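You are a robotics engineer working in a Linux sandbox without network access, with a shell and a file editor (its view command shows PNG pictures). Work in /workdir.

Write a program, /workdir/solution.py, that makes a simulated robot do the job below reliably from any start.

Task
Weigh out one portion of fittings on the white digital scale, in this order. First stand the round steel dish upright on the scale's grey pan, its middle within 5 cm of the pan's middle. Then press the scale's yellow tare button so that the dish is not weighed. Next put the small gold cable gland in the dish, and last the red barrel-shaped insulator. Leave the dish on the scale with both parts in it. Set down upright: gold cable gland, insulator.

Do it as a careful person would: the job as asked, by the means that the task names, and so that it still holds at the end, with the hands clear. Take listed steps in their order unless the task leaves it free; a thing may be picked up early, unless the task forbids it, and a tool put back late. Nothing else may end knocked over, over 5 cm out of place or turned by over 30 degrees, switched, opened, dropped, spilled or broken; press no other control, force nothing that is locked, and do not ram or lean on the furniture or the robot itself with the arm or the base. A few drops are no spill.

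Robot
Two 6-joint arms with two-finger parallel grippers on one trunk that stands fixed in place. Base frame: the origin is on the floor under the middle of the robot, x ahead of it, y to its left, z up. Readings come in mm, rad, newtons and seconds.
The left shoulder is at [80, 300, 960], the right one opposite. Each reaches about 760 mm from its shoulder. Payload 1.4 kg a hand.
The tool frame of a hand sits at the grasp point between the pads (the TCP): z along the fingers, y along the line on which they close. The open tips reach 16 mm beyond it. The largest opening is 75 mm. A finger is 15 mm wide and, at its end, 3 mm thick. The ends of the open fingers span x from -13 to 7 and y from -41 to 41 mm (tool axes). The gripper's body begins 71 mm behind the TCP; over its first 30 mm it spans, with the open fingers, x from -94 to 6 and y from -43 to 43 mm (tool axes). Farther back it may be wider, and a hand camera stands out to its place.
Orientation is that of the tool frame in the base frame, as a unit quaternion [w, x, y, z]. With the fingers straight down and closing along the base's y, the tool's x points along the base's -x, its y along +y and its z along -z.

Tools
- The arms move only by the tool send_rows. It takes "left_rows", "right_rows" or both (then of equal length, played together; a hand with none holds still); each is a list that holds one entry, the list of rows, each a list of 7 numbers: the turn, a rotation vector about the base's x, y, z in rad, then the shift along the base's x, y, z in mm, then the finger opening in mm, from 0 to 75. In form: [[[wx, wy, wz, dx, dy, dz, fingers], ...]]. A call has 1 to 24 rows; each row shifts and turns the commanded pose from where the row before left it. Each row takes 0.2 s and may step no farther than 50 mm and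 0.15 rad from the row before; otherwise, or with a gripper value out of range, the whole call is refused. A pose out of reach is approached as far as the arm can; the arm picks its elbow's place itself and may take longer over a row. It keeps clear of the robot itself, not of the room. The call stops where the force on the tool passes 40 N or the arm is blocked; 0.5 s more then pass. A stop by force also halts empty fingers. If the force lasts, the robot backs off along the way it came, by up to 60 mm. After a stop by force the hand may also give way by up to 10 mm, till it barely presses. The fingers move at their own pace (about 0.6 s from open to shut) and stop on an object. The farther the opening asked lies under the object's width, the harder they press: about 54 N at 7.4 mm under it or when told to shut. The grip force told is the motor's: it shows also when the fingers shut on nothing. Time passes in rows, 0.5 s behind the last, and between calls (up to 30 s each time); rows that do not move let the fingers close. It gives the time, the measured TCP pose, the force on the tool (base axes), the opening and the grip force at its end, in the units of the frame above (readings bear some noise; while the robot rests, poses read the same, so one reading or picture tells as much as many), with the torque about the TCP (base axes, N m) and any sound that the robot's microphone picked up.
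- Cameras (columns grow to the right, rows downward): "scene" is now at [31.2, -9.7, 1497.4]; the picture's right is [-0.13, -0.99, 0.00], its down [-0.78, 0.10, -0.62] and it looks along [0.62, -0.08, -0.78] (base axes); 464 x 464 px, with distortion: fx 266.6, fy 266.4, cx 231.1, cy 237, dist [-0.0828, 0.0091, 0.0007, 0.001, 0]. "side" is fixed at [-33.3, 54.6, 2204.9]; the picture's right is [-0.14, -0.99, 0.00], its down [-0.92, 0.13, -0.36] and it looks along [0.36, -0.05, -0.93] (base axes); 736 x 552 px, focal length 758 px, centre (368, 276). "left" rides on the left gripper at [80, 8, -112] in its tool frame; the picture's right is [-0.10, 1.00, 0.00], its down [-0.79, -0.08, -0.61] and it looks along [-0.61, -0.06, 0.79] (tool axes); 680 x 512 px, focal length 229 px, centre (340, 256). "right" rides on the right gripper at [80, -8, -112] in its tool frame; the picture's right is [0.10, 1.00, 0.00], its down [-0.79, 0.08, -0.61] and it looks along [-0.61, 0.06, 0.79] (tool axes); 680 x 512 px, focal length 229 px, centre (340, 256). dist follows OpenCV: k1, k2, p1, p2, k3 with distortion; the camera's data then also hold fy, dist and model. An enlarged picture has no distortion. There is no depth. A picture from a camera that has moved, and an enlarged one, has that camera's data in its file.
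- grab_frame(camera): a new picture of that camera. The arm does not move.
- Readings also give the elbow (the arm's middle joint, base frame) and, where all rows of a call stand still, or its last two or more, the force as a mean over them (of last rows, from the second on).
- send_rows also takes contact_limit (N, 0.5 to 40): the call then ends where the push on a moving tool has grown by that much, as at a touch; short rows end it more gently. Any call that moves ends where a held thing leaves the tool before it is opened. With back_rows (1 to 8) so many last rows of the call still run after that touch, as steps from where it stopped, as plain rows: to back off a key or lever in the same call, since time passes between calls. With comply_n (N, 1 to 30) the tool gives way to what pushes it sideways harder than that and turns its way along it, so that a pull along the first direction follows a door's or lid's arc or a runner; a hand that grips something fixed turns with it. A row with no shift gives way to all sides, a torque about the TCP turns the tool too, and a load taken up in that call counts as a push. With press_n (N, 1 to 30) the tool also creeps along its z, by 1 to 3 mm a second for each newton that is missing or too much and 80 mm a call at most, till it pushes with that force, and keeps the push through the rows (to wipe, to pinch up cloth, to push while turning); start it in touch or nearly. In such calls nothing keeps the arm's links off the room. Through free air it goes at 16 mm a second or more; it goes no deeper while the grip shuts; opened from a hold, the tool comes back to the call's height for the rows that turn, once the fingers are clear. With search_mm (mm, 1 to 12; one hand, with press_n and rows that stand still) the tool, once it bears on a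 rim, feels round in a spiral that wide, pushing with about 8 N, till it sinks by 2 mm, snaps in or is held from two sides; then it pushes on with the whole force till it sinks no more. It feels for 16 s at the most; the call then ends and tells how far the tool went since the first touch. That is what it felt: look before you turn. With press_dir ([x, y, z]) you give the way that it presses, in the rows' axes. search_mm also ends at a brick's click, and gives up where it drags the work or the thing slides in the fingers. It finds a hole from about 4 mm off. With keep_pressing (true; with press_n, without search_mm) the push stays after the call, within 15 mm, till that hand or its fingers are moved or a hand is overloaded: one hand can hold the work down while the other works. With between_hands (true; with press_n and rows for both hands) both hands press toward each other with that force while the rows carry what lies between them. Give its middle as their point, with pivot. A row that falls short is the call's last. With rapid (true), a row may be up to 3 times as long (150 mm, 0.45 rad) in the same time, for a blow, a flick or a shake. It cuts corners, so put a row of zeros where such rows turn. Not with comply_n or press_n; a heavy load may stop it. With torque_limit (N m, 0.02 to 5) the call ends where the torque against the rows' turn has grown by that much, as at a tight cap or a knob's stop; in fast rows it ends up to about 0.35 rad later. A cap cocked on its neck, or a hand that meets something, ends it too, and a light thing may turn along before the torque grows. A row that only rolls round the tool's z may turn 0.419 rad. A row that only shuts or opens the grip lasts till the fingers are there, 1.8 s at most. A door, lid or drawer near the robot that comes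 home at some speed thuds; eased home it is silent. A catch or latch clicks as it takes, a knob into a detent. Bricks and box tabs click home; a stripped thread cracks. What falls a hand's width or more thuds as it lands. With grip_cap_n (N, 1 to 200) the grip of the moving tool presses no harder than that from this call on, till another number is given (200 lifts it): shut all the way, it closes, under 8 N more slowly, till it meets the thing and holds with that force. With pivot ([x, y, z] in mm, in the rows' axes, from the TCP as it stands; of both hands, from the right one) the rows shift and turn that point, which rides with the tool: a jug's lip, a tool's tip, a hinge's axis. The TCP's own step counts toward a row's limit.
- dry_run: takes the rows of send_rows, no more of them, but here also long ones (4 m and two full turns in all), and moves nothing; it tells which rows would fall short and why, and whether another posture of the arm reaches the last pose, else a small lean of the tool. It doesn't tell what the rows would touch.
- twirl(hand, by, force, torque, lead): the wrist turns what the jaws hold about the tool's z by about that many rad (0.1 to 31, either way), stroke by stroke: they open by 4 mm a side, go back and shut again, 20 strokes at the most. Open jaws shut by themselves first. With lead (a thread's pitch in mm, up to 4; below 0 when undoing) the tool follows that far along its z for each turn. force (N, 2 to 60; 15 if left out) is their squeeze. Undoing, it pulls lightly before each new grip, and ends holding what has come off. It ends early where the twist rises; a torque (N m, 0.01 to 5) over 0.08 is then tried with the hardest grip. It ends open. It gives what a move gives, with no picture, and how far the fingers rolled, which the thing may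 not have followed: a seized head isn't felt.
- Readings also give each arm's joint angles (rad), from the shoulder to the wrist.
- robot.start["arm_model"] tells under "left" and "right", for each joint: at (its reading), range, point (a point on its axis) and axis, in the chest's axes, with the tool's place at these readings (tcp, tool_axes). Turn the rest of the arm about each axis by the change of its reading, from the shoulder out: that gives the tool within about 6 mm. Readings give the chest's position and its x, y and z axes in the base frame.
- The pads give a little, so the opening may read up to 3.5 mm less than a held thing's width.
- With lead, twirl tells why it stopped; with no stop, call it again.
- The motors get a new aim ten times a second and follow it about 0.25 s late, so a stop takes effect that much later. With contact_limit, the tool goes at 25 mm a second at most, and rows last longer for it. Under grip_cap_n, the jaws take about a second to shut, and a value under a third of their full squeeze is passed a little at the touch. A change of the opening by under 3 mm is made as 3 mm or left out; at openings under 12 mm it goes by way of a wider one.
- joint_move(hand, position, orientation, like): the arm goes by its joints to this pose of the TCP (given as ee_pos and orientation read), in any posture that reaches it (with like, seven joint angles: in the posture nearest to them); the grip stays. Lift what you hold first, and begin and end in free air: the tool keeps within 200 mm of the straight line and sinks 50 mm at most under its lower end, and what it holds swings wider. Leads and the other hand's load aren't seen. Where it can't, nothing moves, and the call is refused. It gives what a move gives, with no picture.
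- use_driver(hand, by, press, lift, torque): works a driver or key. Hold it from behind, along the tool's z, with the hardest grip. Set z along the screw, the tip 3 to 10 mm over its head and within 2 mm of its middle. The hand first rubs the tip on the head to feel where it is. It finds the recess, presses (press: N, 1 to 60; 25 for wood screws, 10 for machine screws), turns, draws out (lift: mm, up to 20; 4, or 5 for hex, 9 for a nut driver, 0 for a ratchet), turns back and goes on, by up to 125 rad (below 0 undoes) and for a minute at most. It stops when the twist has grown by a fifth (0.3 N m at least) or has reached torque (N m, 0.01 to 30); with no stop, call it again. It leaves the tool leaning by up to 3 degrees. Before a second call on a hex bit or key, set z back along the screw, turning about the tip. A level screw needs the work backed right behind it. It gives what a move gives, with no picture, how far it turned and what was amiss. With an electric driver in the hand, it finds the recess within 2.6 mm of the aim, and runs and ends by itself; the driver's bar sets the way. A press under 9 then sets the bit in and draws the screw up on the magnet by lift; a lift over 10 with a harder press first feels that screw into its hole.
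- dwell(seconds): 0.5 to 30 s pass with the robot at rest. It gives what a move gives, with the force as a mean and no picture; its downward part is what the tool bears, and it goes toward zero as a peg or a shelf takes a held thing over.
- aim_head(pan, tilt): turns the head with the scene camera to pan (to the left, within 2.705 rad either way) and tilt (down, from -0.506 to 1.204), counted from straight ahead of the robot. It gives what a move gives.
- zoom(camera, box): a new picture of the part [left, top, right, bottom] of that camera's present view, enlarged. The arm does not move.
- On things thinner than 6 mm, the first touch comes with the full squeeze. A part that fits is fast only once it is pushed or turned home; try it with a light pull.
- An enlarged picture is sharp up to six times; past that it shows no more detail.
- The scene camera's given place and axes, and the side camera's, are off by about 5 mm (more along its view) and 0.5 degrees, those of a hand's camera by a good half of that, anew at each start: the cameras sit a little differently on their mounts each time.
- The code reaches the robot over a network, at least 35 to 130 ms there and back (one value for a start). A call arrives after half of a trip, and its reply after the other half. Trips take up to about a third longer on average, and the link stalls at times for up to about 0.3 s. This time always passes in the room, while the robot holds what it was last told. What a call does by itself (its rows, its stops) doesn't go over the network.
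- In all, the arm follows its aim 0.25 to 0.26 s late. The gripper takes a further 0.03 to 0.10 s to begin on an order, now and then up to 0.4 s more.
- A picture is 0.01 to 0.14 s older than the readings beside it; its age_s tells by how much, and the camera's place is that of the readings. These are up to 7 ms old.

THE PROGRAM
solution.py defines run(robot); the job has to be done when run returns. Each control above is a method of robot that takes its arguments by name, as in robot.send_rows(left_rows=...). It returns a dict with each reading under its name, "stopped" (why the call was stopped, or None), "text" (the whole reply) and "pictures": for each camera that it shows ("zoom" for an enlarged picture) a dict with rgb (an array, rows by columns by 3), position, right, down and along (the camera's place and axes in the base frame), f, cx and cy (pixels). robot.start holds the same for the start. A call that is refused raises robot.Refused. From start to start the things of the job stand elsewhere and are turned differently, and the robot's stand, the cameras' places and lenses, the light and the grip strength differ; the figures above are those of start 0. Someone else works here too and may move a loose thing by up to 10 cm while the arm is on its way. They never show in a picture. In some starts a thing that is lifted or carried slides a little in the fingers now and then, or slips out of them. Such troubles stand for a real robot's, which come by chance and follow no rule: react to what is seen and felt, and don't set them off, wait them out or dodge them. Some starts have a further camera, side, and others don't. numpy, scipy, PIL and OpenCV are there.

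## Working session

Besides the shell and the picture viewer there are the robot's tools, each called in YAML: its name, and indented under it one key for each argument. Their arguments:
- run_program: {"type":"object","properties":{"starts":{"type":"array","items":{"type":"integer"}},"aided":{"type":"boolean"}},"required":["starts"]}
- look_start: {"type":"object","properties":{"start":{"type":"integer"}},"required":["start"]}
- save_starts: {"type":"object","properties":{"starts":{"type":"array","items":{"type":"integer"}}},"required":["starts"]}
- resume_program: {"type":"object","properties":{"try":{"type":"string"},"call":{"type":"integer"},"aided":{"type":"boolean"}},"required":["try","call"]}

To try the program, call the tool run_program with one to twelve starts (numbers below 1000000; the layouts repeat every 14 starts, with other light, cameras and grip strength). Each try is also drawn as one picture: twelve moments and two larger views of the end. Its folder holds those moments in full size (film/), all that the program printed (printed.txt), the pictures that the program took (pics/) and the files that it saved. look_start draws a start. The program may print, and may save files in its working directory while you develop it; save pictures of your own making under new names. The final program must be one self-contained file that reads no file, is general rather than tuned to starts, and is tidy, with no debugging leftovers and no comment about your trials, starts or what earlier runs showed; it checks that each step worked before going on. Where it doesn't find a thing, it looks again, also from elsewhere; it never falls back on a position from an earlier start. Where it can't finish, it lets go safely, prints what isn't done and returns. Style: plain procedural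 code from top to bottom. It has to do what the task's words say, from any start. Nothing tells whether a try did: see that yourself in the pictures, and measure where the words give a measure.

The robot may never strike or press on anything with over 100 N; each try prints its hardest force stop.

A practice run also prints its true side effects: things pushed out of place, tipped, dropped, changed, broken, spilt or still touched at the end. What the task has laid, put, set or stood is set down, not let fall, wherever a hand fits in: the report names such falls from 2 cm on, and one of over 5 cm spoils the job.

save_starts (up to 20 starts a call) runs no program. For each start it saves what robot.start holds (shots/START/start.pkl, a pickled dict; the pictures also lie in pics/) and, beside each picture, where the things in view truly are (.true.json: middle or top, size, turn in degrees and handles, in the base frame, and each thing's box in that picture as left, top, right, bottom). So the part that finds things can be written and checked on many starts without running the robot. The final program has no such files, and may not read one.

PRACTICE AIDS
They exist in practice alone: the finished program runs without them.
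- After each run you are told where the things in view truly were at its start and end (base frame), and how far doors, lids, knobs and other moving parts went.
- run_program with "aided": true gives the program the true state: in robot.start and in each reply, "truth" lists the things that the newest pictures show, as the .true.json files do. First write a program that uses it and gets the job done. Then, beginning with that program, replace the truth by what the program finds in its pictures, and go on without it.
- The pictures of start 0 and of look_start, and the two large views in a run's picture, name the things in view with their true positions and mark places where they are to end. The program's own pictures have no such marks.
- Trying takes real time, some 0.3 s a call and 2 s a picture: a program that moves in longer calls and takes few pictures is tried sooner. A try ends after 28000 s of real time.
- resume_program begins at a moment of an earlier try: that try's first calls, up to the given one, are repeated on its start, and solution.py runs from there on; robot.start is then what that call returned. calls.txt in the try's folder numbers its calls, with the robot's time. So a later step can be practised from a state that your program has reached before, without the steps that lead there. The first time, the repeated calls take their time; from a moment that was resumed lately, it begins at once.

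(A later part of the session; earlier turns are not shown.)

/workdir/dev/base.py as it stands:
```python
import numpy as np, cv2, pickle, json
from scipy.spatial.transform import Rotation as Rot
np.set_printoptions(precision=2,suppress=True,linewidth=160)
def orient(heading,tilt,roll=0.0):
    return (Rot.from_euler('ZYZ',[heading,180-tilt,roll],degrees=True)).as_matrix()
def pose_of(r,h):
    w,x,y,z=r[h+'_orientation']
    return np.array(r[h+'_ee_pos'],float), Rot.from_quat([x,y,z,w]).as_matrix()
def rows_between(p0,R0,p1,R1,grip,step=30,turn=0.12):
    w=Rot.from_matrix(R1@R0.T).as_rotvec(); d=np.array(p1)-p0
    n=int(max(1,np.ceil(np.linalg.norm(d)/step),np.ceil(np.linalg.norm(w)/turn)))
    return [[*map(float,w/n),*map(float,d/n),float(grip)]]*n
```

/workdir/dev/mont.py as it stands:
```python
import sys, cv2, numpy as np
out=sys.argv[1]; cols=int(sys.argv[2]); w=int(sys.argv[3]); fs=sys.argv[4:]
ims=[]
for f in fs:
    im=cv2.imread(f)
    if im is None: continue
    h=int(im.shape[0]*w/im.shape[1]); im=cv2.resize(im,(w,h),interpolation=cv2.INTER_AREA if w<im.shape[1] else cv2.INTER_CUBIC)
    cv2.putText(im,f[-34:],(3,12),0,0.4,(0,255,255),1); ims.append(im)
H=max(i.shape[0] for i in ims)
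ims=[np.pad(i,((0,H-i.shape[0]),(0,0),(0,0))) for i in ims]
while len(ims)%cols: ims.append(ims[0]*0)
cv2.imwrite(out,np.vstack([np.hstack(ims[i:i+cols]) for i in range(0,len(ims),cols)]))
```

run_program:
  starts: [1]
  aided: true

```text
start 1: the program ran to its end; ended at 25 s after 41 calls; force stops 0; side effects: none; picture: runs/003_start1/film.png
truly, at the start (base frame, mm): steel parts dish middle [507.0, 110.0, 881.0], turned -62.0 degrees; counting scale pan top [685.0, -157.0, 957.0], turned -90.0 degrees; counting scale tare button middle [519.0, -182.0, 914.0], slid to -0.0 (shut 0.0, open 4.0); gold cable gland middle [474.0, -177.0, 877.0], turned -157.0 degrees; parts dish top [507.0, 110.0, 874.0], turned -62.0 degrees; busbar insulator middle [440.0, -107.0, 880.0], turned -157.0 degrees; article dial middle [515.0, -252.0, 892.0], turned to 0.0 degrees (shut 0.0, open 120.0); terminal block middle [465.0, -420.0, 885.0], turned -90.0 degrees; terminal block middle [465.0, -470.0, 885.0], turned -90.0 degrees; terminal block middle [465.0, -520.0, 885.0], turned -90.0 degrees; store counter second drawer middle [588.0, -425.0, 735.0], slid to 0.0 (shut 0.0, open 360.0); terminal block middle [465.0, -570.0, 885.0], turned -90.0 degrees; counting scale middle [675.0, -157.0, 908.0], turned -90.0 degrees; store counter first drawer middle [588.0, 525.0, 735.0], slid to 0.0 (shut 0.0, open 360.0); booking dial middle [785.0, 330.0, 898.0], turned to -0.0 degrees (shut 0.0, open 120.0); ticket printer print button middle [675.0, -600.0, 966.0], slid to -0.0 (shut 0.0, open 4.0)
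truly, at the end (base frame, mm): steel parts dish middle [507.0, 110.0, 881.0], turned -62.0 degrees; counting scale pan top [685.0, -157.0, 957.0], turned -90.0 degrees; counting scale tare button middle [519.0, -182.0, 914.0], slid to -0.0 (shut 0.0, open 4.0); gold cable gland middle [474.0, -177.0, 877.0], turned -157.0 degrees; parts dish top [507.0, 110.0, 874.0], turned -62.0 degrees; busbar insulator middle [440.0, -107.0, 880.0], turned -157.0 degrees; counting scale middle [675.0, -157.0, 908.0], turned -90.0 degrees; article dial middle [515.0, -252.0, 892.0], turned to 0.0 degrees (shut 0.0, open 120.0); store counter first drawer middle [588.0, 525.0, 735.0], slid to 0.0 (shut 0.0, open 360.0); booking dial middle [785.0, 330.0, 898.0], turned to -0.0 degrees (shut 0.0, open 120.0); job tray middle [585.0, 700.0, 890.0], turned -90.0 degrees
truly, parts that move: counting scale tare button slides from 0 (shut) to 4 (open) mm: -0 at the start, -0 to -0 on the way, -0 at the end; article dial turns from 0 (shut) to 120 (open) degrees: 0 at the start, 0 to 0 on the way, 0 at the end; store counter second drawer slides from 0 (shut) to 360 (open) mm: 0 at the start, 0 to 0 on the way, 0 at the end; store counter first drawer slides from 0 (shut) to 360 (open) mm: 0 at the start, 0 to 0 on the way, 0 at the end; booking dial turns from 0 (shut) to 120 (open) degrees: -0 at the start, -0 to -0 on the way, -0 at the end; ticket printer print button slides from 0 (shut) to 4 (open) mm: -0 at the start, -0 to -0 on the way, -0 at the end
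 'size': [150.0, 146.0, 42.0], 'yaw': -62.0, 'tilt': 0, 'foot_top_z': [860.0, 902.0]}, {'name': 'counting scale pan', 'top': [685.0, -157.0, 957.0], 'size': [250.0, 230.0], 'yaw': -90.0}, {'name': 'counting scale tare button', 'centre': [519.0, -182.0, 914.0], 'handles': [[514.0, -182.0, 914.0]], 'moves': 'slides', 'axis': [1.0, 0.0, 0.0], 'now': -0.0, 'shut_open': [0.0, 4.0]}, {'name': 'gold cable gland', 'centre': [474.0, -177.0, 877.0], 'size': [28.0, 24.0, 35.0], 'yaw': -157.0, 'tilt': 0, 'foot_top_z': [860.0, 895.0]}, {'name': 'parts dish', 'top': [507.0, 110.0, 874.0], 'size': [94.0, 94.0], 'yaw': -62.0}, {'name': 'busbar insulator', 'centre': [440.0, -107.0, 880.0], 'size': [42.0, 36.0, 40.0], 'yaw': -157.0, 'tilt': 0, 'foot_top_z': [860.0, 900.0]}, {'name': 'article dial', 'centre': [515.0, -252.0, 892.0], 'handles': [[508.0, -252.0, 892.0]], 'moves': 'turns', 'axis': [1.0, 0.0, 0.0], 'pivot': [525.0, -252.0, 892.0], 'now': 0.0, 'shut_open': [0.0, 120.0]}, {'name': 'terminal block', 'centre': [465.0, -420.0, 885.0], 'size': [16.0, 56.0, 50.0], 'yaw': -90.0, 'tilt': 0, 'foot_top_z': [860.0, 910.0]}, {'name': 'terminal block', 'centre': [465.0, -470.0, 885.0], 'size': [16.0, 56.0, 50.0], 'yaw': -90.0, 'tilt': 0, 'foot_top_z': [860.0, 910.0]}, {'name': 'terminal block', 'centre': [465.0, -520.0, 885.0], 'size': [16.0, 56.0, 50.0], 'yaw': -90.0, 'tilt': 0, 'foot_top_z': [860.0, 910.0]}, {'name': 'terminal block', 'centre': [465.0, -570.0, 885.0], 'size': [16.0, 56.0, 50.0], 'yaw': -90.0, 'tilt': 0, 'foot_top_z': [860.0, 910.0]}, {'name': 'counting scale', 'centre': [675.0, -157.0, 908.0], 'size': [300.0, 300.0, 97.0], 'yaw': -90.0, 'tilt': 0, 'foot_top_z': [860.0, 957.0]}, {'name': 'store counter first drawer', 'centre': [588.0, 525.0, 735.0], 'handles': [[375.0, 525.0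, 783.0]], 'moves': 'slides', 'axis': [-1.0, 0.0, 0.0], 'now': 0.0, 'shut_open': [0.0, 360.0]}, {'name': 'store counter second drawer', 'centre': [588.0, -425.0, 735.0], 'handles': [[375.0, -425.0, 783.0]], 'moves': 'slides', 'axis': [-1.0, 0.0, 0.0], 'now': 0.0, 'shut_open': [0.0, 360.0]}, {'name': 'booking dial', 'centre': [785.0, 330.0, 898.0], 'handles': [[778.0, 330.0, 898.0]], 'moves': 'turns', 'axis': [1.0, 0.0, 0.0], 'pivot': [795.0, 330.0, 898.0], 'now': -0.0, 'shut_open': [0.0, 120.0]}, {'name': 'ticket printer print button', 'centre': [675.0, -600.0, 966.0], 'handles': [[675.0, -600.0, 971.0]], 'moves': 'slides', 'axis': [0.0, 0.0, -1.0], 'now': -0.0, 'shut_open': [0.0, 4.0]}]
```

```bash
cd /workdir; cut -c1-260 runs/003_start1/printed.txt; ls runs/003_start1/pics/*.png | xargs -n1 basename | tr '\n' ' '; python3 dev/mont.py dev/m1.png 3 620 $(ls runs/003_start1/pics/*.png | grep -v 000_ | head -9)
```

```text
cmd [ 398.5 -299.6  975.2] err [-2.2  1.4 -4.8] [0.11 0.92 0.23] F [-1.7, -0.7, -2.9] None [] [0.009, 0.431, 0.0, 1.339, 1.381, 1.576, -0.003]
cmd [ 420. -300. 1020.] err [ 0.6 -0.2 -0.3] [-0.46  0.61  0.17] F [4.8, 0.3, 2.6] None [] [0.002, -0.25, 0.0, 2.086, 0.443, 1.574, -0.007]
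cmd [ 420. -300. 1020.] err [ 0.6 -0.2 -0.4] [-0.46  0.61  0.17] F [3.0, 0.7, 1.7] None [] [0.002, -0.25, 0.0, 2.086, 0.443, 1.574, -0.007]
cmd [ 420. -300. 1020.] err [ 0.7 -0.2 -0.4] [-0.46  0.61  0.17] F [3.5, 0.6, 1.1] None [] [0.002, -0.25, 0.0, 2.086, 0.443, 1.574, -0.007]
cmd [ 420. -300. 1020.] err [ 0.6 -0.2 -0.4] [-0.46  0.61  0.17] F [3.3, -0.1, 2.1] None [] [0.002, -0.25, 0.0, 2.086, 0.443, 1.574, -0.007]
cmd [ 420. -300. 1022.] err [ 0.7 -0.2 -2.4] [-0.46  0.71  0.17] F [0.4, -0.1, 0.4] None [] [0.002, -0.25, 0.0, 2.086, 0.443, 1.574, -0.007]
cmd [ 420. -300. 1024.] err [ 0.7 -0.2 -4.4] [-0.46  0.71  0.17] F [1.3, 1.2, -1.0] None [] [0.002, -0.25, 0.0, 2.086, 0.445, 1.574, -0.007]
cmd [ 420. -300. 1026.] err [-0.4 -0.3 -5.4] [-0.46  0.82  0.17] F [-2.3, 1.1, -3.8] None [] [0.002, -0.251, 0.0, 2.082, 0.452, 1.574, -0.007]
cmd [ 420. -300. 1028.] err [-0.2 -0.4 -6. ] [-0.46  0.82  0.17] F [-0.2, 0.4, -2.6] None [] [0.002, -0.251, 0.0, 2.075, 0.459, 1.574, -0.007]
cmd [ 420. -298. 1028.] err [ 0.  -0.8 -5.2] [-0.35  0.71  0.21] F [-0.5, -0.6, -2.7] None [] [0.005, -0.251, 0.0, 2.073, 0.459, 1.576, -0.003]
cmd [ 420. -296. 1028.] err [-0.1 -1.4 -5.2] [-0.25  0.71  0.26] F [-0.3, -0.5, -1.0] None [] [0.01, -0.251, 0.0, 2.073, 0.459, 1.576, 0.002]
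cmd [ 420. -294. 1028.] err [ 0.  -0.8 -5.2] [-0.15  0.71  0.31] F [0.3, -1.6, -1.7] None [] [0.017, -0.251, 0.0, 2.073, 0.459, 1.581, 0.007]
cmd [ 420. -292. 1028.] err [ 0.  -0.5 -5.3] [-0.15  0.71  0.31] F [-0.3, -0.8, -2.3] None [] [0.028, -0.251, 0.0, 2.073, 0.459, 1.588, 0.012]
cmd [ 418. -292. 1028.] err [ 1.  -0.2 -3.1] [-0.15  0.35  0.31] F [2.3, -1.4, -0.7] None [] [0.03, -0.258, 0.0, 2.073, 0.461, 1.59, 0.014]
cmd [ 416. -292. 1028.] err [ 2.3  0.4 -1.2] [-0.15  0.1   0.31] F [0.7, -0.1, 0.0] None [] [0.031, -0.265, 0.0, 2.073, 0.463, 1.59, 0.014]
cmd [ 414. -292. 1028.] err [3.6 0.5 1. ] [-0.04 -0.16  0.36] F [3.1, -0.5, 1.0] None [] [0.031, -0.272, 0.0, 2.073, 0.464, 1.592, 0.016]
cmd [ 412. -292. 1028.] err [3.8 0.  2.1] [-0.04 -0.31  0.36] F [3.4, -0.5, 0.9] None [] [0.03, -0.279, 0.0, 2.075, 0.468, 1.59, 0.014]
cmd [ 420. -177. 1000.] err [-1.3 -2.5 -1.7] [-0.28  0.92 -0.29] F [0.2, 0.3, -0.3] None [] [0.33, -0.169, 0.0, 2.103, 0.353, 1.588, 0.014]
cmd [ 430. -177.  940.] err [1.3 0.9 7.2] [ 0.24 -0.39 -0.15] F [-0.4, 0.6, 1.9] None [] [0.325, -0.082, 0.0, 2.253, 0.091, 1.58, 0.009]
cmd [ 430. -177.  940.] err [1.3 1.6 6.3] [ 0.19 -0.3   0.21] F [-0.4, -0.9, 1.4] None [] [0.325, -0.08, 0.0, 2.253, 0.091, 1.576, 0.007]
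cmd [ 430. -177.  940.] err [1.3 1.1 6.1] [ 0.23 -0.29  0.11] F [0.5, 0.6, 2.2] None [] [0.323, -0.08, 0.0, 2.255, 0.089, 1.574, 0.007]
cmd [ 430. -177. 1060.] err [-0.3  1.4 -4.3] [-0.12  0.64  0.28] F [-4.3, -1.4, -4.4] None [] [0.326, -0.131, 0.0, 1.847, 0.565, 1.576, 0.005]
cmd [ 600. -177. 1060.] err [-3.2 -0.2  2.1] [-0.01  0.18 -0.33] F [-7.9, -1.5, -3.6] None [] [0.201, 0.365, 0.0, 1.389, 0.346, 1.477, -0.052]
cmd [ 450.   60. 1000.] err [-1.5 -0.8  3.1] [ 0.24 -0.2   0.34] F [-6.2, -5.6, -2.5] None [] [0.756, 0.391, 0.0, 1.473, 0.4, 1.611, 0.035]
[{'name': 'steel parts dish', 'centre': [507.0, 110.0, 881.0], 'size': [150.0, 146.0, 42.0], 'yaw': -62.0, 'tilt': 0, 'foot_top_z': [860.0, 902.0]}, {'name': 'counting scale pan', 'top': [685.0, -157.0, 957.0], 'size': [250.0, 230.0], 'yaw': -90.0}, {'name': '
000_left.png 000_right.png 000_scene.png 000_side.png 003_right.png 004_side.png 005_zoom.png 025_right.png 026_scene.png 028_right.png 029_scene.png 030_zoom.png 032_right.png 034_right.png 036_right.png 039_right.png 040_scene.png 041_side.png 043_right.png 044_scene.png 045_side.png 
```

View /workdir/dev/m1.png

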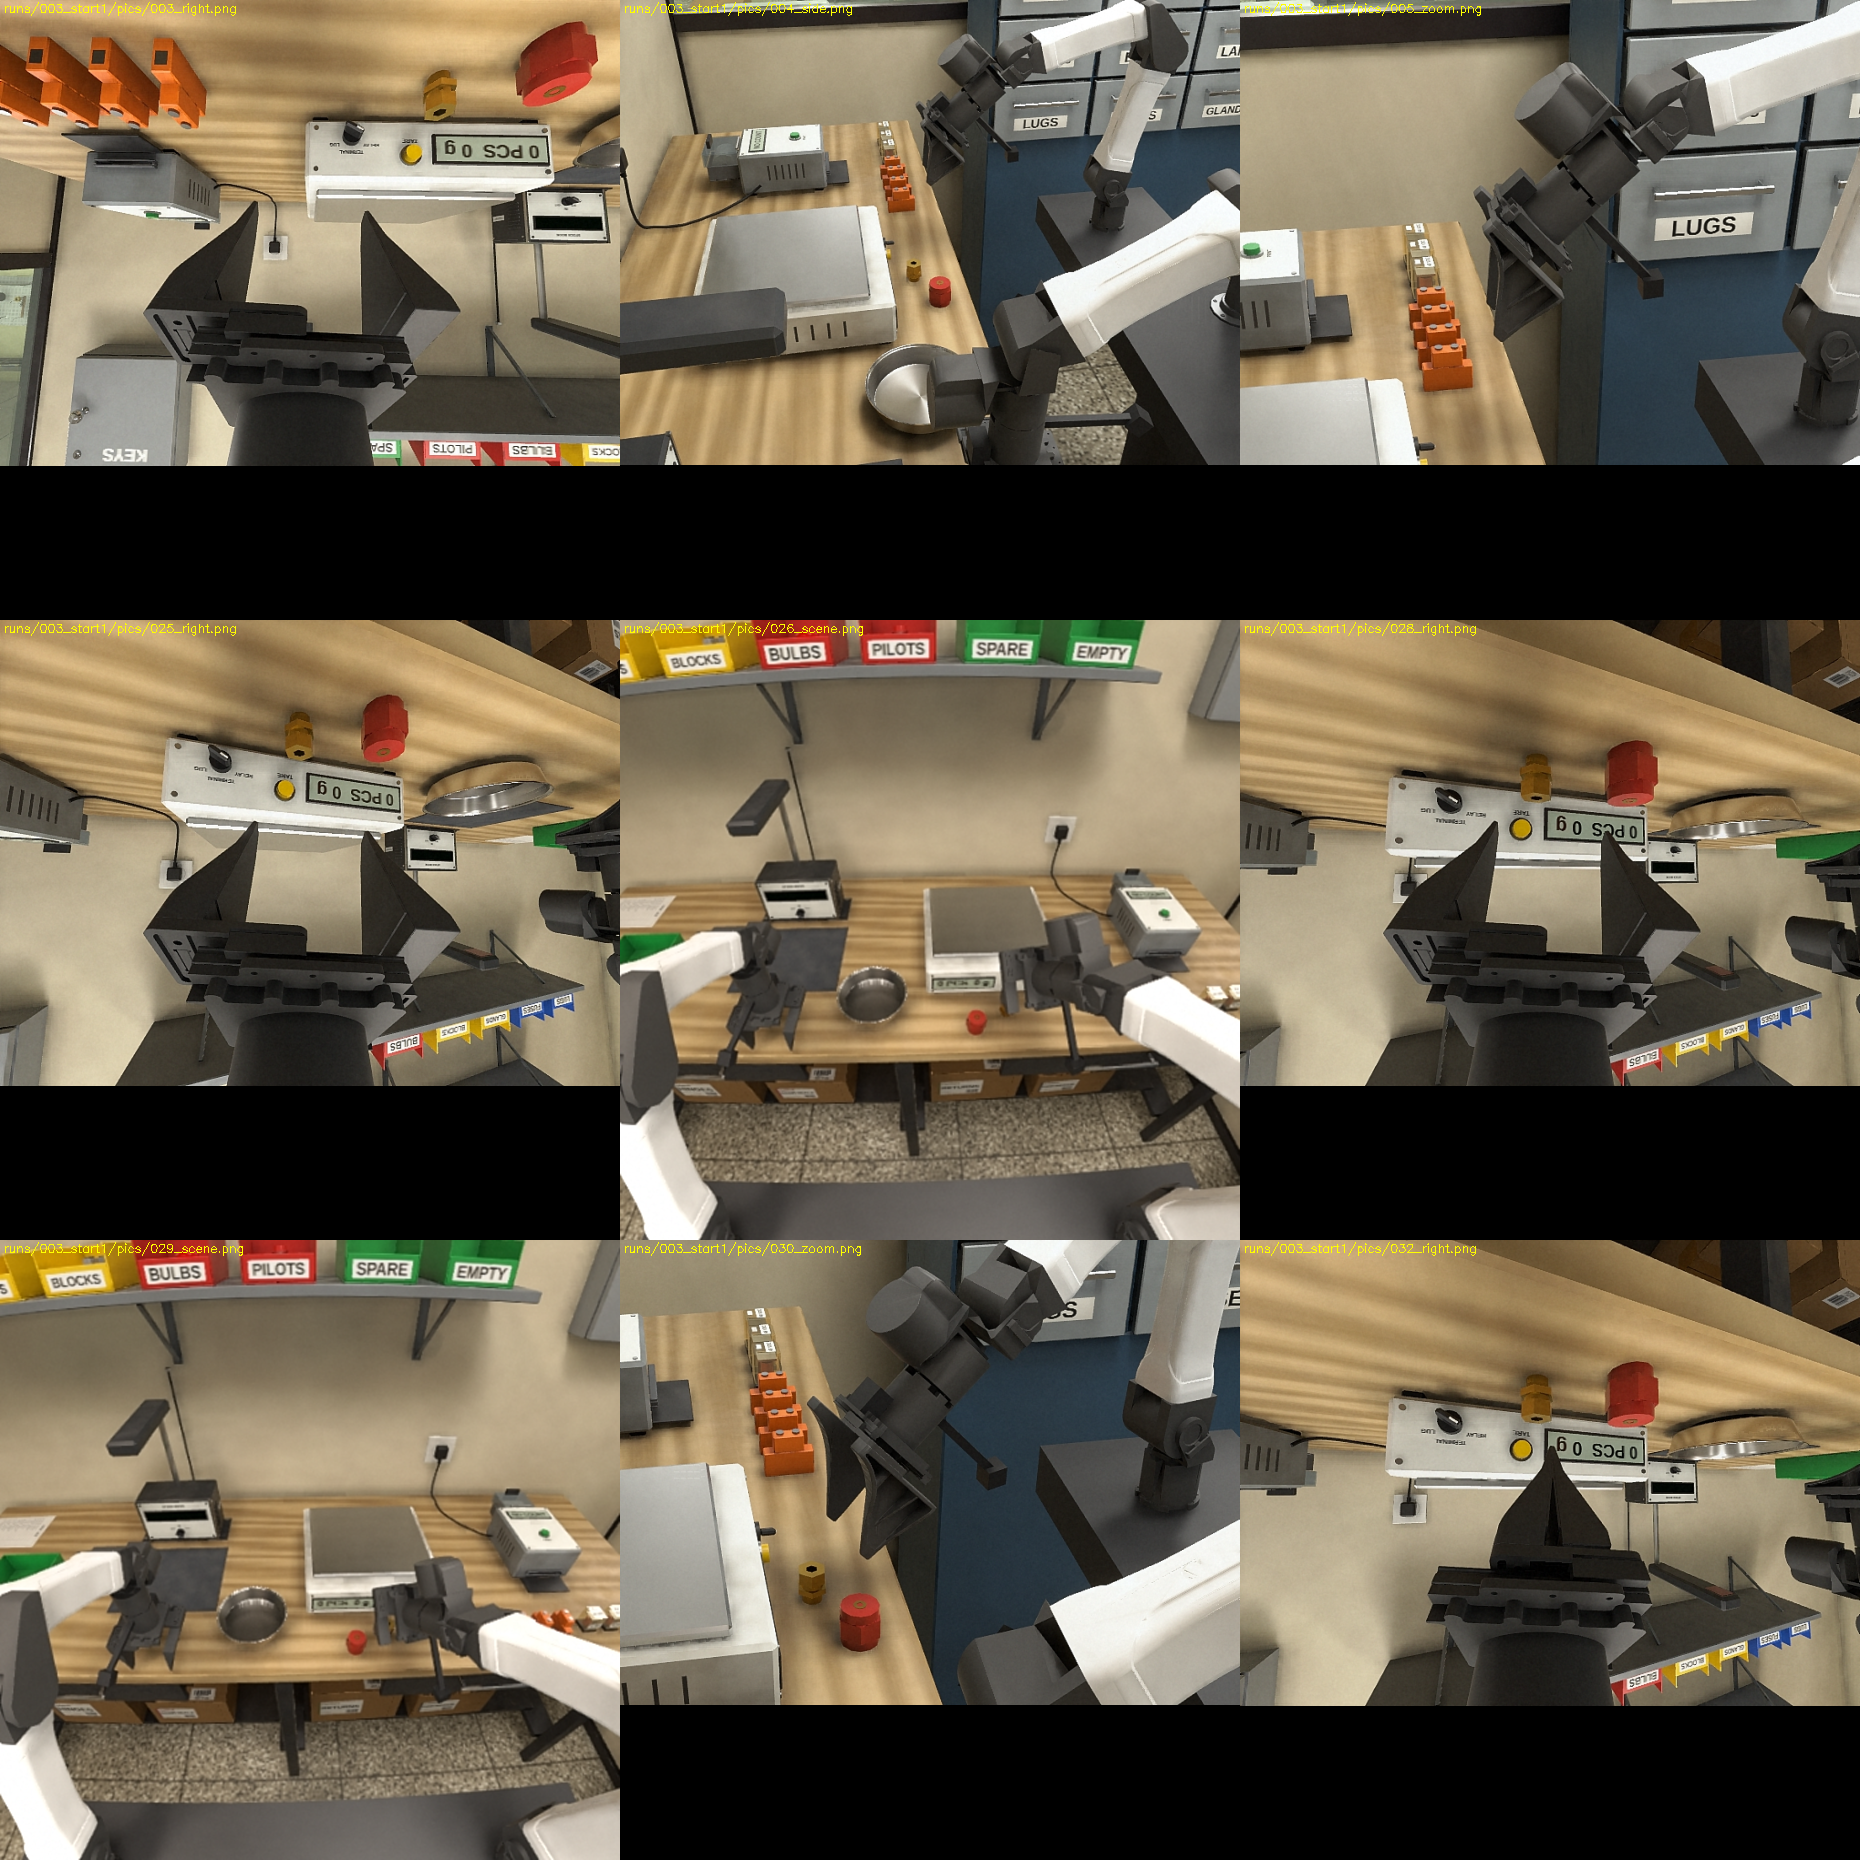

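```bash
cd /workdir; cat > dev/cam.py <<'E'
import numpy as np, cv2, json
from scipy.spatial.transform import Rotation as Rot
np.set_printoptions(precision=2,suppress=True,linewidth=160)
def load(f):
    c=json.load(open(f.replace('.png','.json')))
    c={k:(np.array(v,float) if isinstance(v,list) else v) for k,v in c.items()}
    c['rgb']=cv2.imread(f)[:,:,::-1].copy()
    return c
def axes(c):
    M=np.array([c['right'],c['down'],c['along']],float); u,_,v=np.linalg.svd(M); return u@v
def proj(c,P):
    q=(np.asarray(P,float)-c['position'])@axes(c).T
    x,y=q[...,0]/q[...,2],q[...,1]/q[...,2]
    if 'dist' in c:
        k1,k2,p1,p2,k3=c['dist']; r2=x*x+y*y; g=1+k1*r2+k2*r2*r2+k3*r2**3
        x,y=x*g+2*p1*x*y+p2*(r2+2*x*x),y*g+p1*(r2+2*y*y)+2*p2*x*y
    return np.stack([c['f']*x+c['cx'],c.get('fy',c['f'])*y+c['cy']],-1)
def sample(c,P):
    uv=proj(c,P).astype(np.float32)
    return cv2.remap(c['rgb'],uv[...,0]-0.5,uv[...,1]-0.5,cv2.INTER_LINEAR)
E
python3 - <<'E'
import sys; sys.path.insert(0,'dev')
from cam import *
ims=[]
for f in ['003_start1/pics/003_right','003_start1/pics/025_right','003_start1/pics/028_right','003_start1/pics/036_right','002_start1/pics/003_zoom']:
    c=load(f'runs/{f}.png')
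    y,z=np.meshgrid(np.arange(20,-340,-0.25),np.arange(965,850,-0.25))
    im=sample(c,np.stack([y*0+525,y,z],-1)).copy()
    for yy in range(-307,0,50): cv2.line(im,(int((20-yy)*4),0),(int((20-yy)*4),460),(0,255,0),1)
    for zz in range(860,965,20): cv2.line(im,(0,int((965-zz)*4)),(1440,int((965-zz)*4)),(0,255,0),1)
    ims.append(im)
cv2.imwrite('dev/m1.png',cv2.resize(np.vstack(ims)[:,:,::-1],None,fx=.7,fy=.7,interpolation=cv2.INTER_AREA))
E
```

```text
(no output)
```

View /workdir/dev/m1.png

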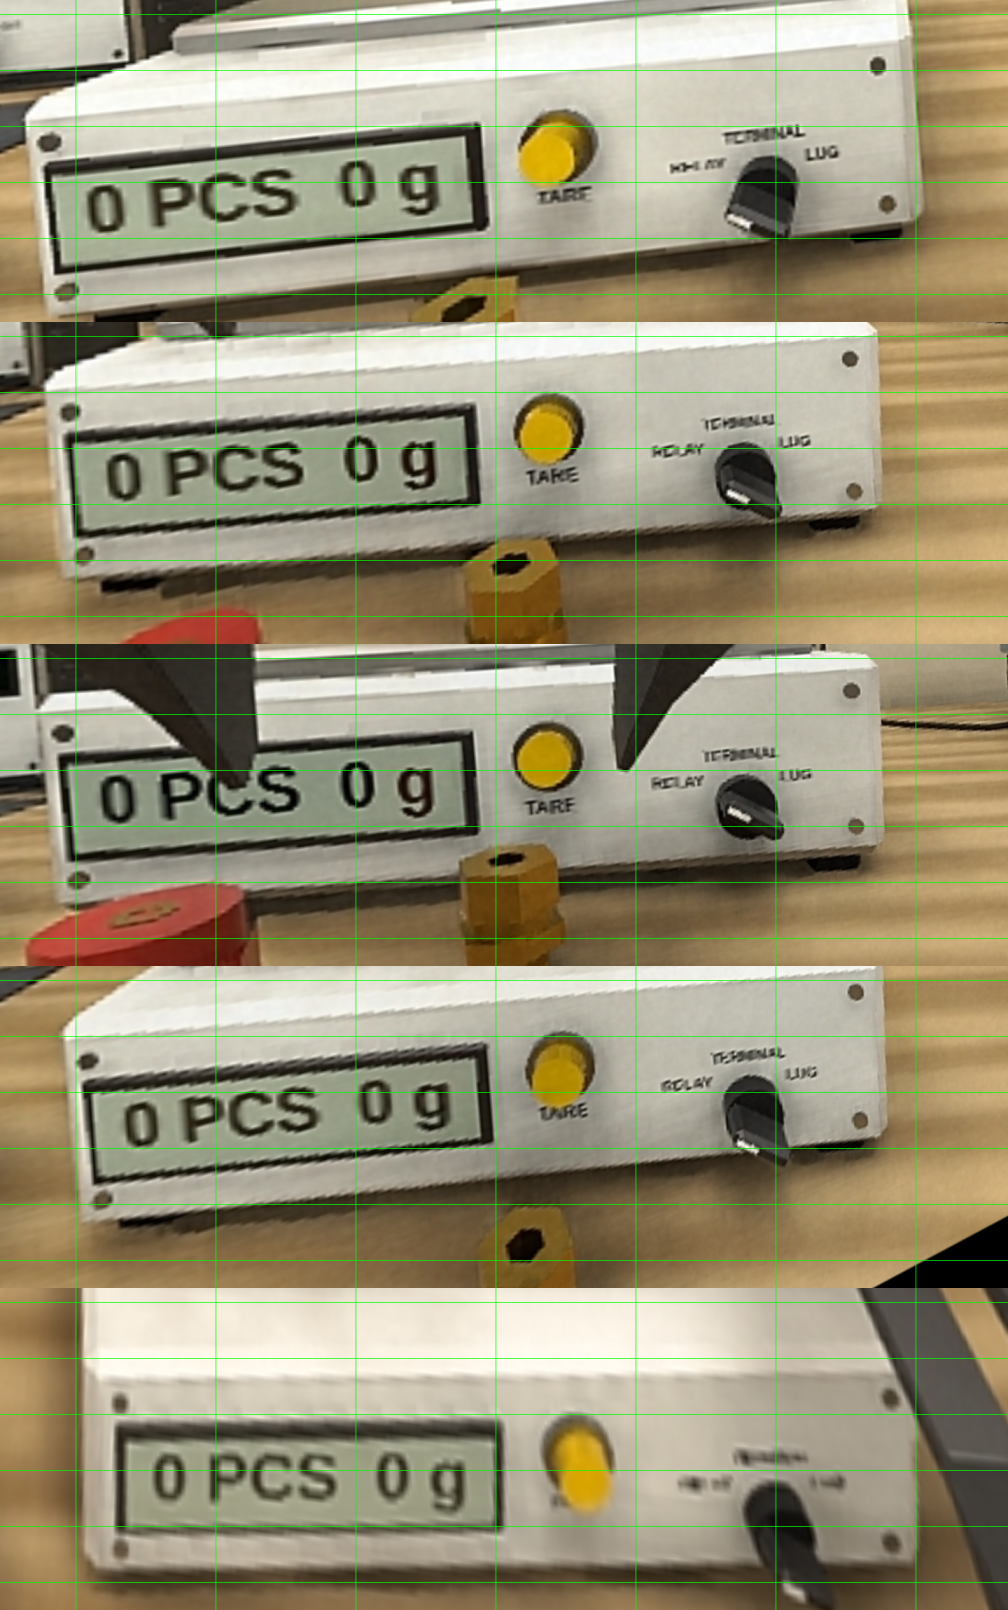

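```bash
cd /workdir; python3 - <<'E'
import pickle
for i in range(20):
    s=pickle.load(open(f'shots/{i}/start.pkl','rb'))
    print(i,[(c,p['rgb'].shape[:2],p['f'],'dist' in p) for c,p in s['pictures'].items() if c!='side'], s['pictures']['scene']['position'])
E
cat dev/base.py > solution.py; cat >> solution.py <<'E'
def run(robot):
    r=robot.start
    T={t['name']:t for t in r['truth']}
    S=np.array(T['counting scale pan']['top'])-[160,0,97]
    cmd={h:pose_of(r,h) for h in ('left','right')}
    log=[]
    def go(h,p,R,grip=75,**k):
        nonlocal r
        rows=rows_between(*cmd[h],p,R,grip)
        for i in range(0,len(rows),24):
            r=robot.send_rows(**{h+'_rows':[rows[i:i+24]]},**k)
        cmd[h]=np.array(p,float),R
        mp,mR=pose_of(r,h)
        print('cmd',cmd[h][0],'err',mp-p,np.degrees(Rot.from_matrix(mR@R.T).as_rotvec()),'F',r[h+'_wrist_force'],r['stopped'],[v for k,v in r.items() if 'reach' in k], r[h+'_joint angles'])
    def snap(c,box=None,tag=''):
        g=robot.grab_frame(camera=c) if box is None else robot.zoom(camera=c,box=box)
        log.append((c,tag,list(g['pictures'].values())[0],{k:v for k,v in r.items() if k not in('pictures','truth')}))
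    for h,s in (('left',1),('right',-1)):
        go(h,cmd[h][0]+[0,0,100],cmd[h][1])
        go(h,[330,s*380,1060],orient(s*15,45))
    r=robot.aim_head(pan=float(np.arctan2(S[1]+80,S[0])),tilt=0.85)
    snap('scene'); snap('scene',[130,130,330,330]); snap('scene',[190,160,330,300])
    rng=np.random.default_rng(int(S[0]))
    for h,s in (('right',-1),('left',1)):
        for k in range(14 if h=='right' else 8):
            p=S+[rng.uniform(-130,-45),rng.uniform(-90,150) if h=='right' else rng.uniform(60,220),rng.uniform(105,190)]
            az=np.degrees(np.arctan2(p[1]-s*300,p[0]-60))
            go(h,p,orient(az*0.7+rng.uniform(-12,12),rng.uniform(35,58),rng.uniform(-15,15)))
            snap(h,tag='cal')
        p=S+[-70,-s*-20,110]; go(h,p,orient(0,50))
        snap(h,tag='cal')
        for b in ([170,40,510,296],[60,60,340,270],[340,60,620,270],[250,190,450,340]): snap(h,b,'zoom')
        go(h,p,orient(0,50),0); snap(h,[280,190,420,295],'shut')
        go(h,[330,s*380,1060],orient(s*15,45))
    pickle.dump((T,robot.start['arm_model'],log),open('log.pkl','wb'))
E
```

```text
0 [('scene', (464, 464), 266.6, True), ('right', (512, 680), 229.1, False), ('left', (512, 680), 229.1, False)] [  31.2   -9.7 1497.4]
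1 [('scene', (464, 464), 266.5, True), ('right', (512, 680), 229.1, False), ('left', (512, 680), 229.1, False)] [  38.8   -2.3 1508.2]
2 [('scene', (464, 464), 273.1, True), ('right', (512, 680), 229.1, False), ('left', (512, 680), 229.1, False)] [  29.8   25.2 1500.2]
3 [('scene', (464, 464), 247.8, True), ('right', (512, 680), 229.1, False), ('left', (512, 680), 229.1, False)] [  37.9   17.5 1509.8]
4 [('scene', (464, 464), 256.6, True), ('right', (512, 680), 229.1, False), ('left', (512, 680), 229.1, False)] [  24.6   -5.9 1488.9]
5 [('scene', (464, 464), 226.8, True), ('right', (512, 680), 229.1, False), ('left', (512, 680), 229.1, False)] [  39.2  -13.  1510.9]
6 [('scene', (464, 464), 247.7, True), ('right', (512, 680), 229.1, False), ('left', (512, 680), 229.1, False)] [  22.1  -22.3 1489.9]
7 [('scene', (464, 464), 240.4, True), ('right', (512, 680), 229.1, False), ('left', (512, 680), 229.1, False)] [  22.8   10.6 1487.7]
8 [('scene', (464, 464), 268.6, True), ('right', (512, 680), 229.1, False), ('left', (512, 680), 229.1, False)] [  28.2   -4.  1492.9]
9 [('scene', (464, 464), 268.5, True), ('right', (512, 680), 229.1, False), ('left', (512, 680), 229.1, False)] [  28.   -17.  1494.9]
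10 [('scene', (464, 464), 240.3, True), ('right', (512, 680), 229.1, False), ('left', (512, 680), 229.1, False)] [  36.    -4.5 1503.6]
11 [('scene', (464, 464), 277.6, True), ('right', (512, 680), 229.1, False), ('left', (512, 680), 229.1, False)] [  26.6  -14.8 1492.7]
12 [('scene', (464, 464), 247.8, True), ('right', (512, 680), 229.1, False), ('left', (512, 680), 229.1, False)] [  33.2   13.8 1500.9]
13 [('scene', (464, 464), 275.5, True), ('right', (512, 680), 229.1, False), ('left', (512, 680), 229.1, False)] [  34.3   12.5 1502.5]
14 [('scene', (464, 464), 230.5, True), ('right', (512, 680), 229.1, False), ('left', (512, 680), 229.1, False)] [  27.5   -2.9 1492. ]
15 [('scene', (464, 464), 257.5, True), ('right', (512, 680), 229.1, False), ('left', (512, 680), 229.1, False)] [  33.1    6.  1499.5]
16 [('scene', (464, 464), 266.0, True), ('right', (512, 680), 229.1, False), ('left', (512, 680), 229.1, False)] [  19.2   37.7 1494.2]
17 [('scene', (464, 464), 219.9, True), ('right', (512, 680), 229.1, False), ('left', (512, 680), 229.1, False)] [  37.6   21.6 1511.1]
18 [('scene', (464, 464), 266.4, True), ('right', (512, 680), 229.1, False), ('left', (512, 680), 229.1, False)] [ 3.4600e+01 -1.1000e+00  1.5014e+03]
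19 [('scene', (464, 464), 276.5, True), ('right', (512, 680), 229.1, False), ('left', (512, 680), 229.1, False)] [  33.9  -17.1 1503.1]
```

run_program:
  starts: [3,13]
  aided: true

```text
start 3: the program ran to its end; ended at 63 s after 70 calls; force stops 0; side effects: none; picture: runs/004_start3/film.png
truly, at the start (base frame, mm): steel parts dish middle [585.0, 225.0, 881.0], turned -132.0 degrees; counting scale pan top [685.0, -49.0, 957.0], turned -90.0 degrees; counting scale tare button middle [519.0, -74.0, 914.0], slid to -0.0 (shut 0.0, open 4.0); gold cable gland middle [451.0, -95.0, 877.0], turned -132.0 degrees; parts dish top [585.0, 225.0, 874.0], turned -132.0 degrees; busbar insulator middle [448.0, 12.0, 880.0], turned 149.0 degrees; terminal block middle [465.0, -320.0, 885.0], turned -90.0 degrees; terminal block middle [465.0, -370.0, 885.0], turned -90.0 degrees; terminal block middle [465.0, -420.0, 885.0], turned -90.0 degrees; terminal block middle [465.0, -470.0, 885.0], turned -90.0 degrees; article dial middle [515.0, -144.0, 892.0], turned to 0.0 degrees (shut 0.0, open 120.0); white-tab relay middle [465.0, -529.0, 888.0], turned -90.0 degrees; store counter second drawer middle [588.0, -325.0, 735.0], slid to 0.0 (shut 0.0, open 360.0); white-tab relay middle [465.0, -584.0, 888.0], turned -90.0 degrees; ticket printer print button middle [675.0, -500.0, 966.0], slid to -0.0 (shut 0.0, open 4.0); ticket printer middle [715.0, -500.0, 910.0], turned -90.0 degrees
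truly, at the end (base frame, mm): steel parts dish middle [585.0, 225.0, 881.0], turned -132.0 degrees; counting scale pan top [685.0, -49.0, 957.0], turned -90.0 degrees; counting scale tare button middle [519.0, -74.0, 914.0], slid to -0.0 (shut 0.0, open 4.0); gold cable gland middle [451.0, -95.0, 877.0], turned -132.0 degrees; parts dish top [585.0, 225.0, 874.0], turned -132.0 degrees; busbar insulator middle [448.0, 12.0, 880.0], turned 149.0 degrees; terminal block middle [465.0, -370.0, 885.0], turned -90.0 degrees; terminal block middle [465.0, -420.0, 885.0], turned -90.0 degrees; terminal block middle [465.0, -320.0, 885.0], turned -90.0 degrees; terminal block middle [465.0, -470.0, 885.0], turned -90.0 degrees; white-tab relay middle [465.0, -529.0, 888.0], turned -90.0 degrees; white-tab relay middle [465.0, -584.0, 888.0], turned -90.0 degrees; white-tab relay middle [465.0, -639.0, 888.0], turned -90.0 degrees; article dial middle [515.0, -144.0, 892.0], turned to 0.0 degrees (shut 0.0, open 120.0); ticket printer print button middle [675.0, -500.0, 966.0], slid to -0.0 (shut 0.0, open 4.0); store counter second drawer middle [588.0, -325.0, 735.0], slid to 0.0 (shut 0.0, open 360.0)
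truly, parts that move: counting scale tare button slides from 0 (shut) to 4 (open) mm: -0 at the start, -0 to -0 on the way, -0 at the end; article dial turns from 0 (shut) to 120 (open) degrees: 0 at the start, 0 to 0 on the way, 0 at the end; store counter second drawer slides from 0 (shut) to 360 (open) mm: 0 at the start, 0 to 0 on the way, 0 at the end; ticket printer print button slides from 0 (shut) to 4 (open) mm: -0 at the start, -0 to -0 on the way, -0 at the end
1.461, 0.714, 1.677, -0.082]
cmd [ 462.62  -33.38 1042.96] err [ 1.18 -0.22 -3.26] [-0.37  0.34  0.16] F [-1.5, -2.2, -1.7] None [] [0.646, 0.188, 0.0, 1.62, 0.431, 1.838, 0.333]
cmd [ 470.01   34.57 1024.87] err [ 1.39 -3.07  2.93] [-0.27 -0.91 -0.25] F [0.6, 0.3, 0.5] None [] [0.705, 0.635, 0.0, 0.88, 1.0, 1.787, 0.522]
cmd [ 456.08 -108.01 1043.88] err [ 0.02  1.91 -0.88] [-0.24  0.47 -0.24] F [0.8, 0.7, 1.4] None [] [0.492, 0.005, 0.0, 1.822, 0.389, 1.763, 0.365]
cmd [455. -69. 970.] err [-2.8 -2.   0.8] [-0.1  -0.05  0.21] F [-3.5, -6.3, -2.4] None [] [0.663, 0.209, 0.0, 1.812, 0.367, 2.061, 0.463]
cmd [455. -69. 970.] err [-2.4 -2.   1.3] [-0.1  -0.05  0.21] F [-3.1, -3.7, -0.8] None [] [0.663, 0.209, 0.0, 1.81, 0.367, 2.061, 0.463]
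cmd [ 330. -380. 1060.] err [ 0.1  1.  -2.5] [-0.05  0.16 -0.45] F [-0.7, 0.9, -4.2] None [] [-0.291, -0.475, 0.0, 2.03, 0.805, 1.557, -0.016]
cmd [ 409.88   17.41 1036.39] err [-3.18  3.09 -0.69] [-0.2   0.45  0.17] F [-3.7, 5.3, -3.6] None [] [0.813, 0.091, 0.0, 1.738, 0.454, 1.96, 0.089]
cmd [ 474.36  117.12 1002.37] err [-0.26 -0.32  1.73] [-0.2  -0.03  0.29] F [2.8, -2.3, 1.8] None [] [0.52, 0.068, 0.0, 1.93, 0.194, 1.864, 0.035]
cmd [ 405.57  132.55 1006.3 ] err [ 2.93 -1.35  1.2 ] [-0.3  -0.44 -0.35] F [5.2, -3.1, 1.9] None [] [0.571, -0.188, 0.0, 2.159, 0.227, 1.925, 0.278]
cmd [ 425.05   13.97 1001.01] err [-0.45  2.53  1.69] [-0.19 -0.42  0.5 ] F [-1.8, 2.2, -0.1] None [] [0.654, 0.182, 0.0, 1.703, 0.461, 1.628, 0.286]
cmd [ 410.6    95.91 1028.99] err [ 1.4  -3.91  0.81] [-0.56  0.02 -0.33] F [4.7, -3.3, 2.7] None [] [0.613, -0.024, 0.0, 1.833, 0.522, 1.766, -0.007]
cmd [395.93 168.45 997.95] err [ 2.77 -1.15  0.55] [-0.1  -0.52  0.33] F [4.9, -2.1, 1.9] None [] [0.403, -0.112, 0.0, 1.97, 0.583, 1.614, -0.07]
cmd [ 403.25  131.51 1002.09] err [-1.65  1.59 -0.89] [-0.07 -0.17 -0.28] F [-4.9, 4.7, -3.3] None [] [0.501, -0.01, 0.0, 1.845, 0.668, 1.768, 0.365]
cmd [ 478.5    91.23 1013.82] err [-2.8   3.57  0.18] [-0.07  0.29  0.66] F [-5.7, 3.3, -1.8] None [] [0.511, 0.175, 0.0, 1.682, 0.461, 1.751, 0.117]
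cmd [455. -29. 970.] err [-2.5  1.1  1.4] [-0.26 -0.31 -0.25] F [-4.2, 6.7, -2.0] None [] [0.84, 0.476, 0.0, 1.435, 0.55, 2.176, 0.62]
cmd [455. -29. 970.] err [-1.6  0.8  2.1] [-0.26 -0.31 -0.25] F [-3.1, 5.1, -1.9] None [] [0.84, 0.48, 0.0, 1.428, 0.553, 2.176, 0.62]
cmd [ 330.  380. 1060.] err [-0.7  1.2 -4.3] [-0.16  0.28  0.  ] F [-0.6, -1.7, -3.3] None [] [-0.307, -0.475, 0.0, 2.035, 0.801, 1.538, -0.031]

start 13: the program ran to its end; ended at 58 s after 70 calls; force stops 0; side effects: none; picture: runs/004_start13/film.png
truly, at the start (base frame, mm): steel parts dish middle [519.0, 211.0, 881.0], turned -97.0 degrees; counting scale pan top [718.0, -100.0, 957.0], turned -90.0 degrees; counting scale tare button middle [552.0, -125.0, 914.0], slid to -0.0 (shut 0.0, open 4.0); gold cable gland middle [458.0, -44.0, 877.0], turned 63.0 degrees; parts dish top [519.0, 211.0, 874.0], turned -97.0 degrees; busbar insulator middle [506.0, 18.0, 880.0], turned -173.0 degrees; terminal block middle [465.0, -320.0, 885.0], turned -90.0 degrees; terminal block middle [465.0, -420.0, 885.0], turned -90.0 degrees; terminal block middle [465.0, -470.0, 885.0], turned -90.0 degrees; article dial middle [548.0, -195.0, 892.0], turned to 0.0 degrees (shut 0.0, open 120.0); store counter second drawer middle [588.0, -325.0, 735.0], slid to 0.0 (shut 0.0, open 360.0); white-tab relay middle [498.0, -580.0, 888.0], turned -90.0 degrees; ticket printer print button middle [675.0, -500.0, 966.0], slid to -0.0 (shut 0.0, open 4.0); ticket printer middle [715.0, -500.0, 910.0], turned -90.0 degrees; counting scale middle [708.0, -100.0, 908.0], turned -90.0 degrees; store counter first drawer middle [588.0, 625.0, 735.0], slid to 0.0 (shut 0.0, open 360.0)
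truly, at the end (base frame, mm): steel parts dish middle [519.0, 211.0, 881.0], turned -97.0 degrees; counting scale pan top [718.0, -100.0, 957.0], turned -90.0 degrees; counting scale tare button middle [552.0, -125.0, 914.0], slid to -0.0 (shut 0.0, open 4.0); gold cable gland middle [458.0, -44.0, 877.0], turned 63.0 degrees; parts dish top [519.0, 211.0, 874.0], turned -97.0 degrees; busbar insulator middle [506.0, 18.0, 880.0], turned -173.0 degrees; terminal block middle [465.0, -370.0, 885.0], turned -90.0 degrees; terminal block middle [465.0, -420.0, 885.0], turned -90.0 degrees; terminal block middle [465.0, -320.0, 885.0], turned -90.0 degrees; terminal block middle [465.0, -470.0, 885.0], turned -90.0 degrees; white-tab relay middle [498.0, -580.0, 888.0], turned -90.0 degrees; article dial middle [548.0, -195.0, 892.0], turned to 0.0 degrees (shut 0.0, open 120.0); white-tab relay middle [498.0, -635.0, 888.0], turned -90.0 degrees; ticket printer print button middle [675.0, -500.0, 966.0], slid to -0.0 (shut 0.0, open 4.0); white-tab relay middle [498.0, -690.0, 888.0], turned -90.0 degrees; store counter second drawer middle [588.0, -325.0, 735.0], slid to 0.0 (shut 0.0, open 360.0)
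truly, parts that move: counting scale tare button slides from 0 (shut) to 4 (open) mm: -0 at the start, -0 to -0 on the way, -0 at the end; article dial turns from 0 (shut) to 120 (open) degrees: 0 at the start, 0 to 0 on the way, 0 at the end; store counter second drawer slides from 0 (shut) to 360 (open) mm: 0 at the start, 0 to 0 on the way, 0 at the end; ticket printer print button slides from 0 (shut) to 4 (open) mm: -0 at the start, -0 to -0 on the way, -0 at the end; store counter first drawer slides from 0 (shut) to 360 (open) mm: 0 at the start, 0 to 0 on the way, 0 at the end; booking dial turns from 0 (shut) to 120 (open) degrees: -0 at the start, -0 to -0 on the way, -0 at the end
.305, 0.295, 0.0, 1.6, 0.56, 1.569, -0.065]
cmd [443.82  22.03 988.67] err [-2.52 -0.23  4.43] [ 0.26 -0.2   0.31] F [-3.7, -4.3, -0.5] None [] [0.754, 0.253, 0.0, 1.733, 0.234, 1.773, 0.159]
cmd [ 496.21 -162.36  984.48] err [-1.61  1.96 -0.68] [ 0.02 -0.37 -0.26] F [-1.5, -0.7, -1.7] None [] [0.328, 0.225, 0.0, 1.684, 0.513, 1.548, -0.281]
cmd [ 489.17    6.6  1039.51] err [-0.77  0.8   2.69] [0.03 0.01 0.29] F [-7.7, -7.2, -5.1] None [] [0.691, 0.497, 0.0, 1.112, 0.777, 1.89, 0.401]
cmd [ 488. -120.  970.] err [-0.7  4.3 -4.1] [0.21 0.71 0.1 ] F [8.2, 4.9, 1.4] None [] [0.508, 0.225, 0.0, 1.815, 0.305, 1.946, 0.349]
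cmd [ 488. -120.  970.] err [-0.2  3.4 -3.8] [0.1  0.46 0.05] F [3.1, 2.9, 1.0] None [] [0.506, 0.223, 0.0, 1.82, 0.298, 1.946, 0.346]
cmd [ 330. -380. 1060.] err [ 0.7  1.6 -4.3] [-0.03  0.31 -0.45] F [1.9, 1.3, -3.2] None [] [-0.286, -0.473, 0.0, 2.033, 0.801, 1.56, -0.014]
cmd [491.76  44.   995.78] err [-1.86  3.6   1.42] [-0.26 -0.11  0.64] F [-6.4, 4.4, -4.0] None [] [0.548, 0.332, 0.0, 1.529, 0.487, 1.592, -0.127]
cmd [ 471.46  -22.34 1004.51] err [-1.86  0.54  3.29] [-0.75  0.03 -0.  ] F [0.4, -0.6, 0.3] None [] [0.698, 0.417, 0.0, 1.375, 0.548, 1.635, -0.134]
cmd [ 487.29   -3.1  1003.22] err [-2.09 -1.5   4.88] [-0.47 -0.57 -0.54] F [-7.2, 6.5, -3.5] None [] [0.691, 0.424, 0.0, 1.379, 0.539, 1.88, 0.349]
cmd [488.67 104.63 980.36] err [ 2.63 -1.63 -2.96] [-0.01 -0.14  0.42] F [-1.0, -0.4, -0.8] None [] [0.475, 0.367, 0.0, 1.489, 0.648, 1.677, -0.093]
cmd [ 511.91  117.27 1022.05] err [-2.41 -1.47 -7.75] [ 0.46  1.14 -0.76] F [-2.2, 0.8, -3.0] None [] [0.424, 0.333, 0.0, 1.428, 0.654, 1.735, 0.239]
cmd [428.45   3.71 973.35] err [ 1.25  1.19 -4.05] [0.29 0.67 0.51] F [4.1, -1.2, 1.6] None [] [0.651, 0.152, 0.0, 1.979, 0.044, 1.574, 0.246]
cmd [ 445.3    17.08 1008.45] err [-1.    0.62  3.25] [-0.74 -0.14  0.14] F [3.0, -1.7, 2.1] None [] [0.651, 0.335, 0.0, 1.41, 0.71, 1.606, -0.066]
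cmd [437.86 113.09 997.42] err [-0.26 -0.99 -1.92] [ 0.62  0.56 -0.2 ] F [6.2, -3.5, 2.5] None [] [0.44, -0.009, 0.0, 1.977, 0.309, 1.578, 0.23]
cmd [488. -80. 970.] err [-0.1  1.3  4.9] [-0.73 -0.05 -0.6 ] F [-7.2, 9.4, -3.6] None [] [0.853, 0.761, 0.0, 0.963, 0.742, 2.175, 0.632]
cmd [488. -80. 970.] err [0.6 0.1 5.1] [-0.57 -0.31 -0.14] F [1.7, -0.5, 1.8] None [] [0.855, 0.77, 0.0, 0.948, 0.749, 2.183, 0.635]
cmd [ 330.  380. 1060.] err [-0.4  0.9 -4.1] [-0.34  0.36  0.43] F [0.5, -0.5, -2.1] None [] [-0.305, -0.471, 0.0, 2.03, 0.806, 1.543, -0.023]
```

```bash
cd /workdir; ls runs/004_start3; python3 - <<'E'
import pickle, cv2, numpy as np
T,am,log=pickle.load(open('runs/004_start3/log.pkl','rb'))
ims=[l[2]['rgb'] for l in log if l[1] in('zoom','shut') and l[0]=='right']+[np.pad(log[2][2]['rgb'],((0,48),(0,216),(0,0)))]
cv2.imwrite('dev/m1.png',np.vstack([np.hstack(ims[:3]),np.hstack(ims[3:6])])[:,:,::-1])
E
```

```text
calls.txt
film
film.png
log.pkl
pics
printed.txt
solution.py
```

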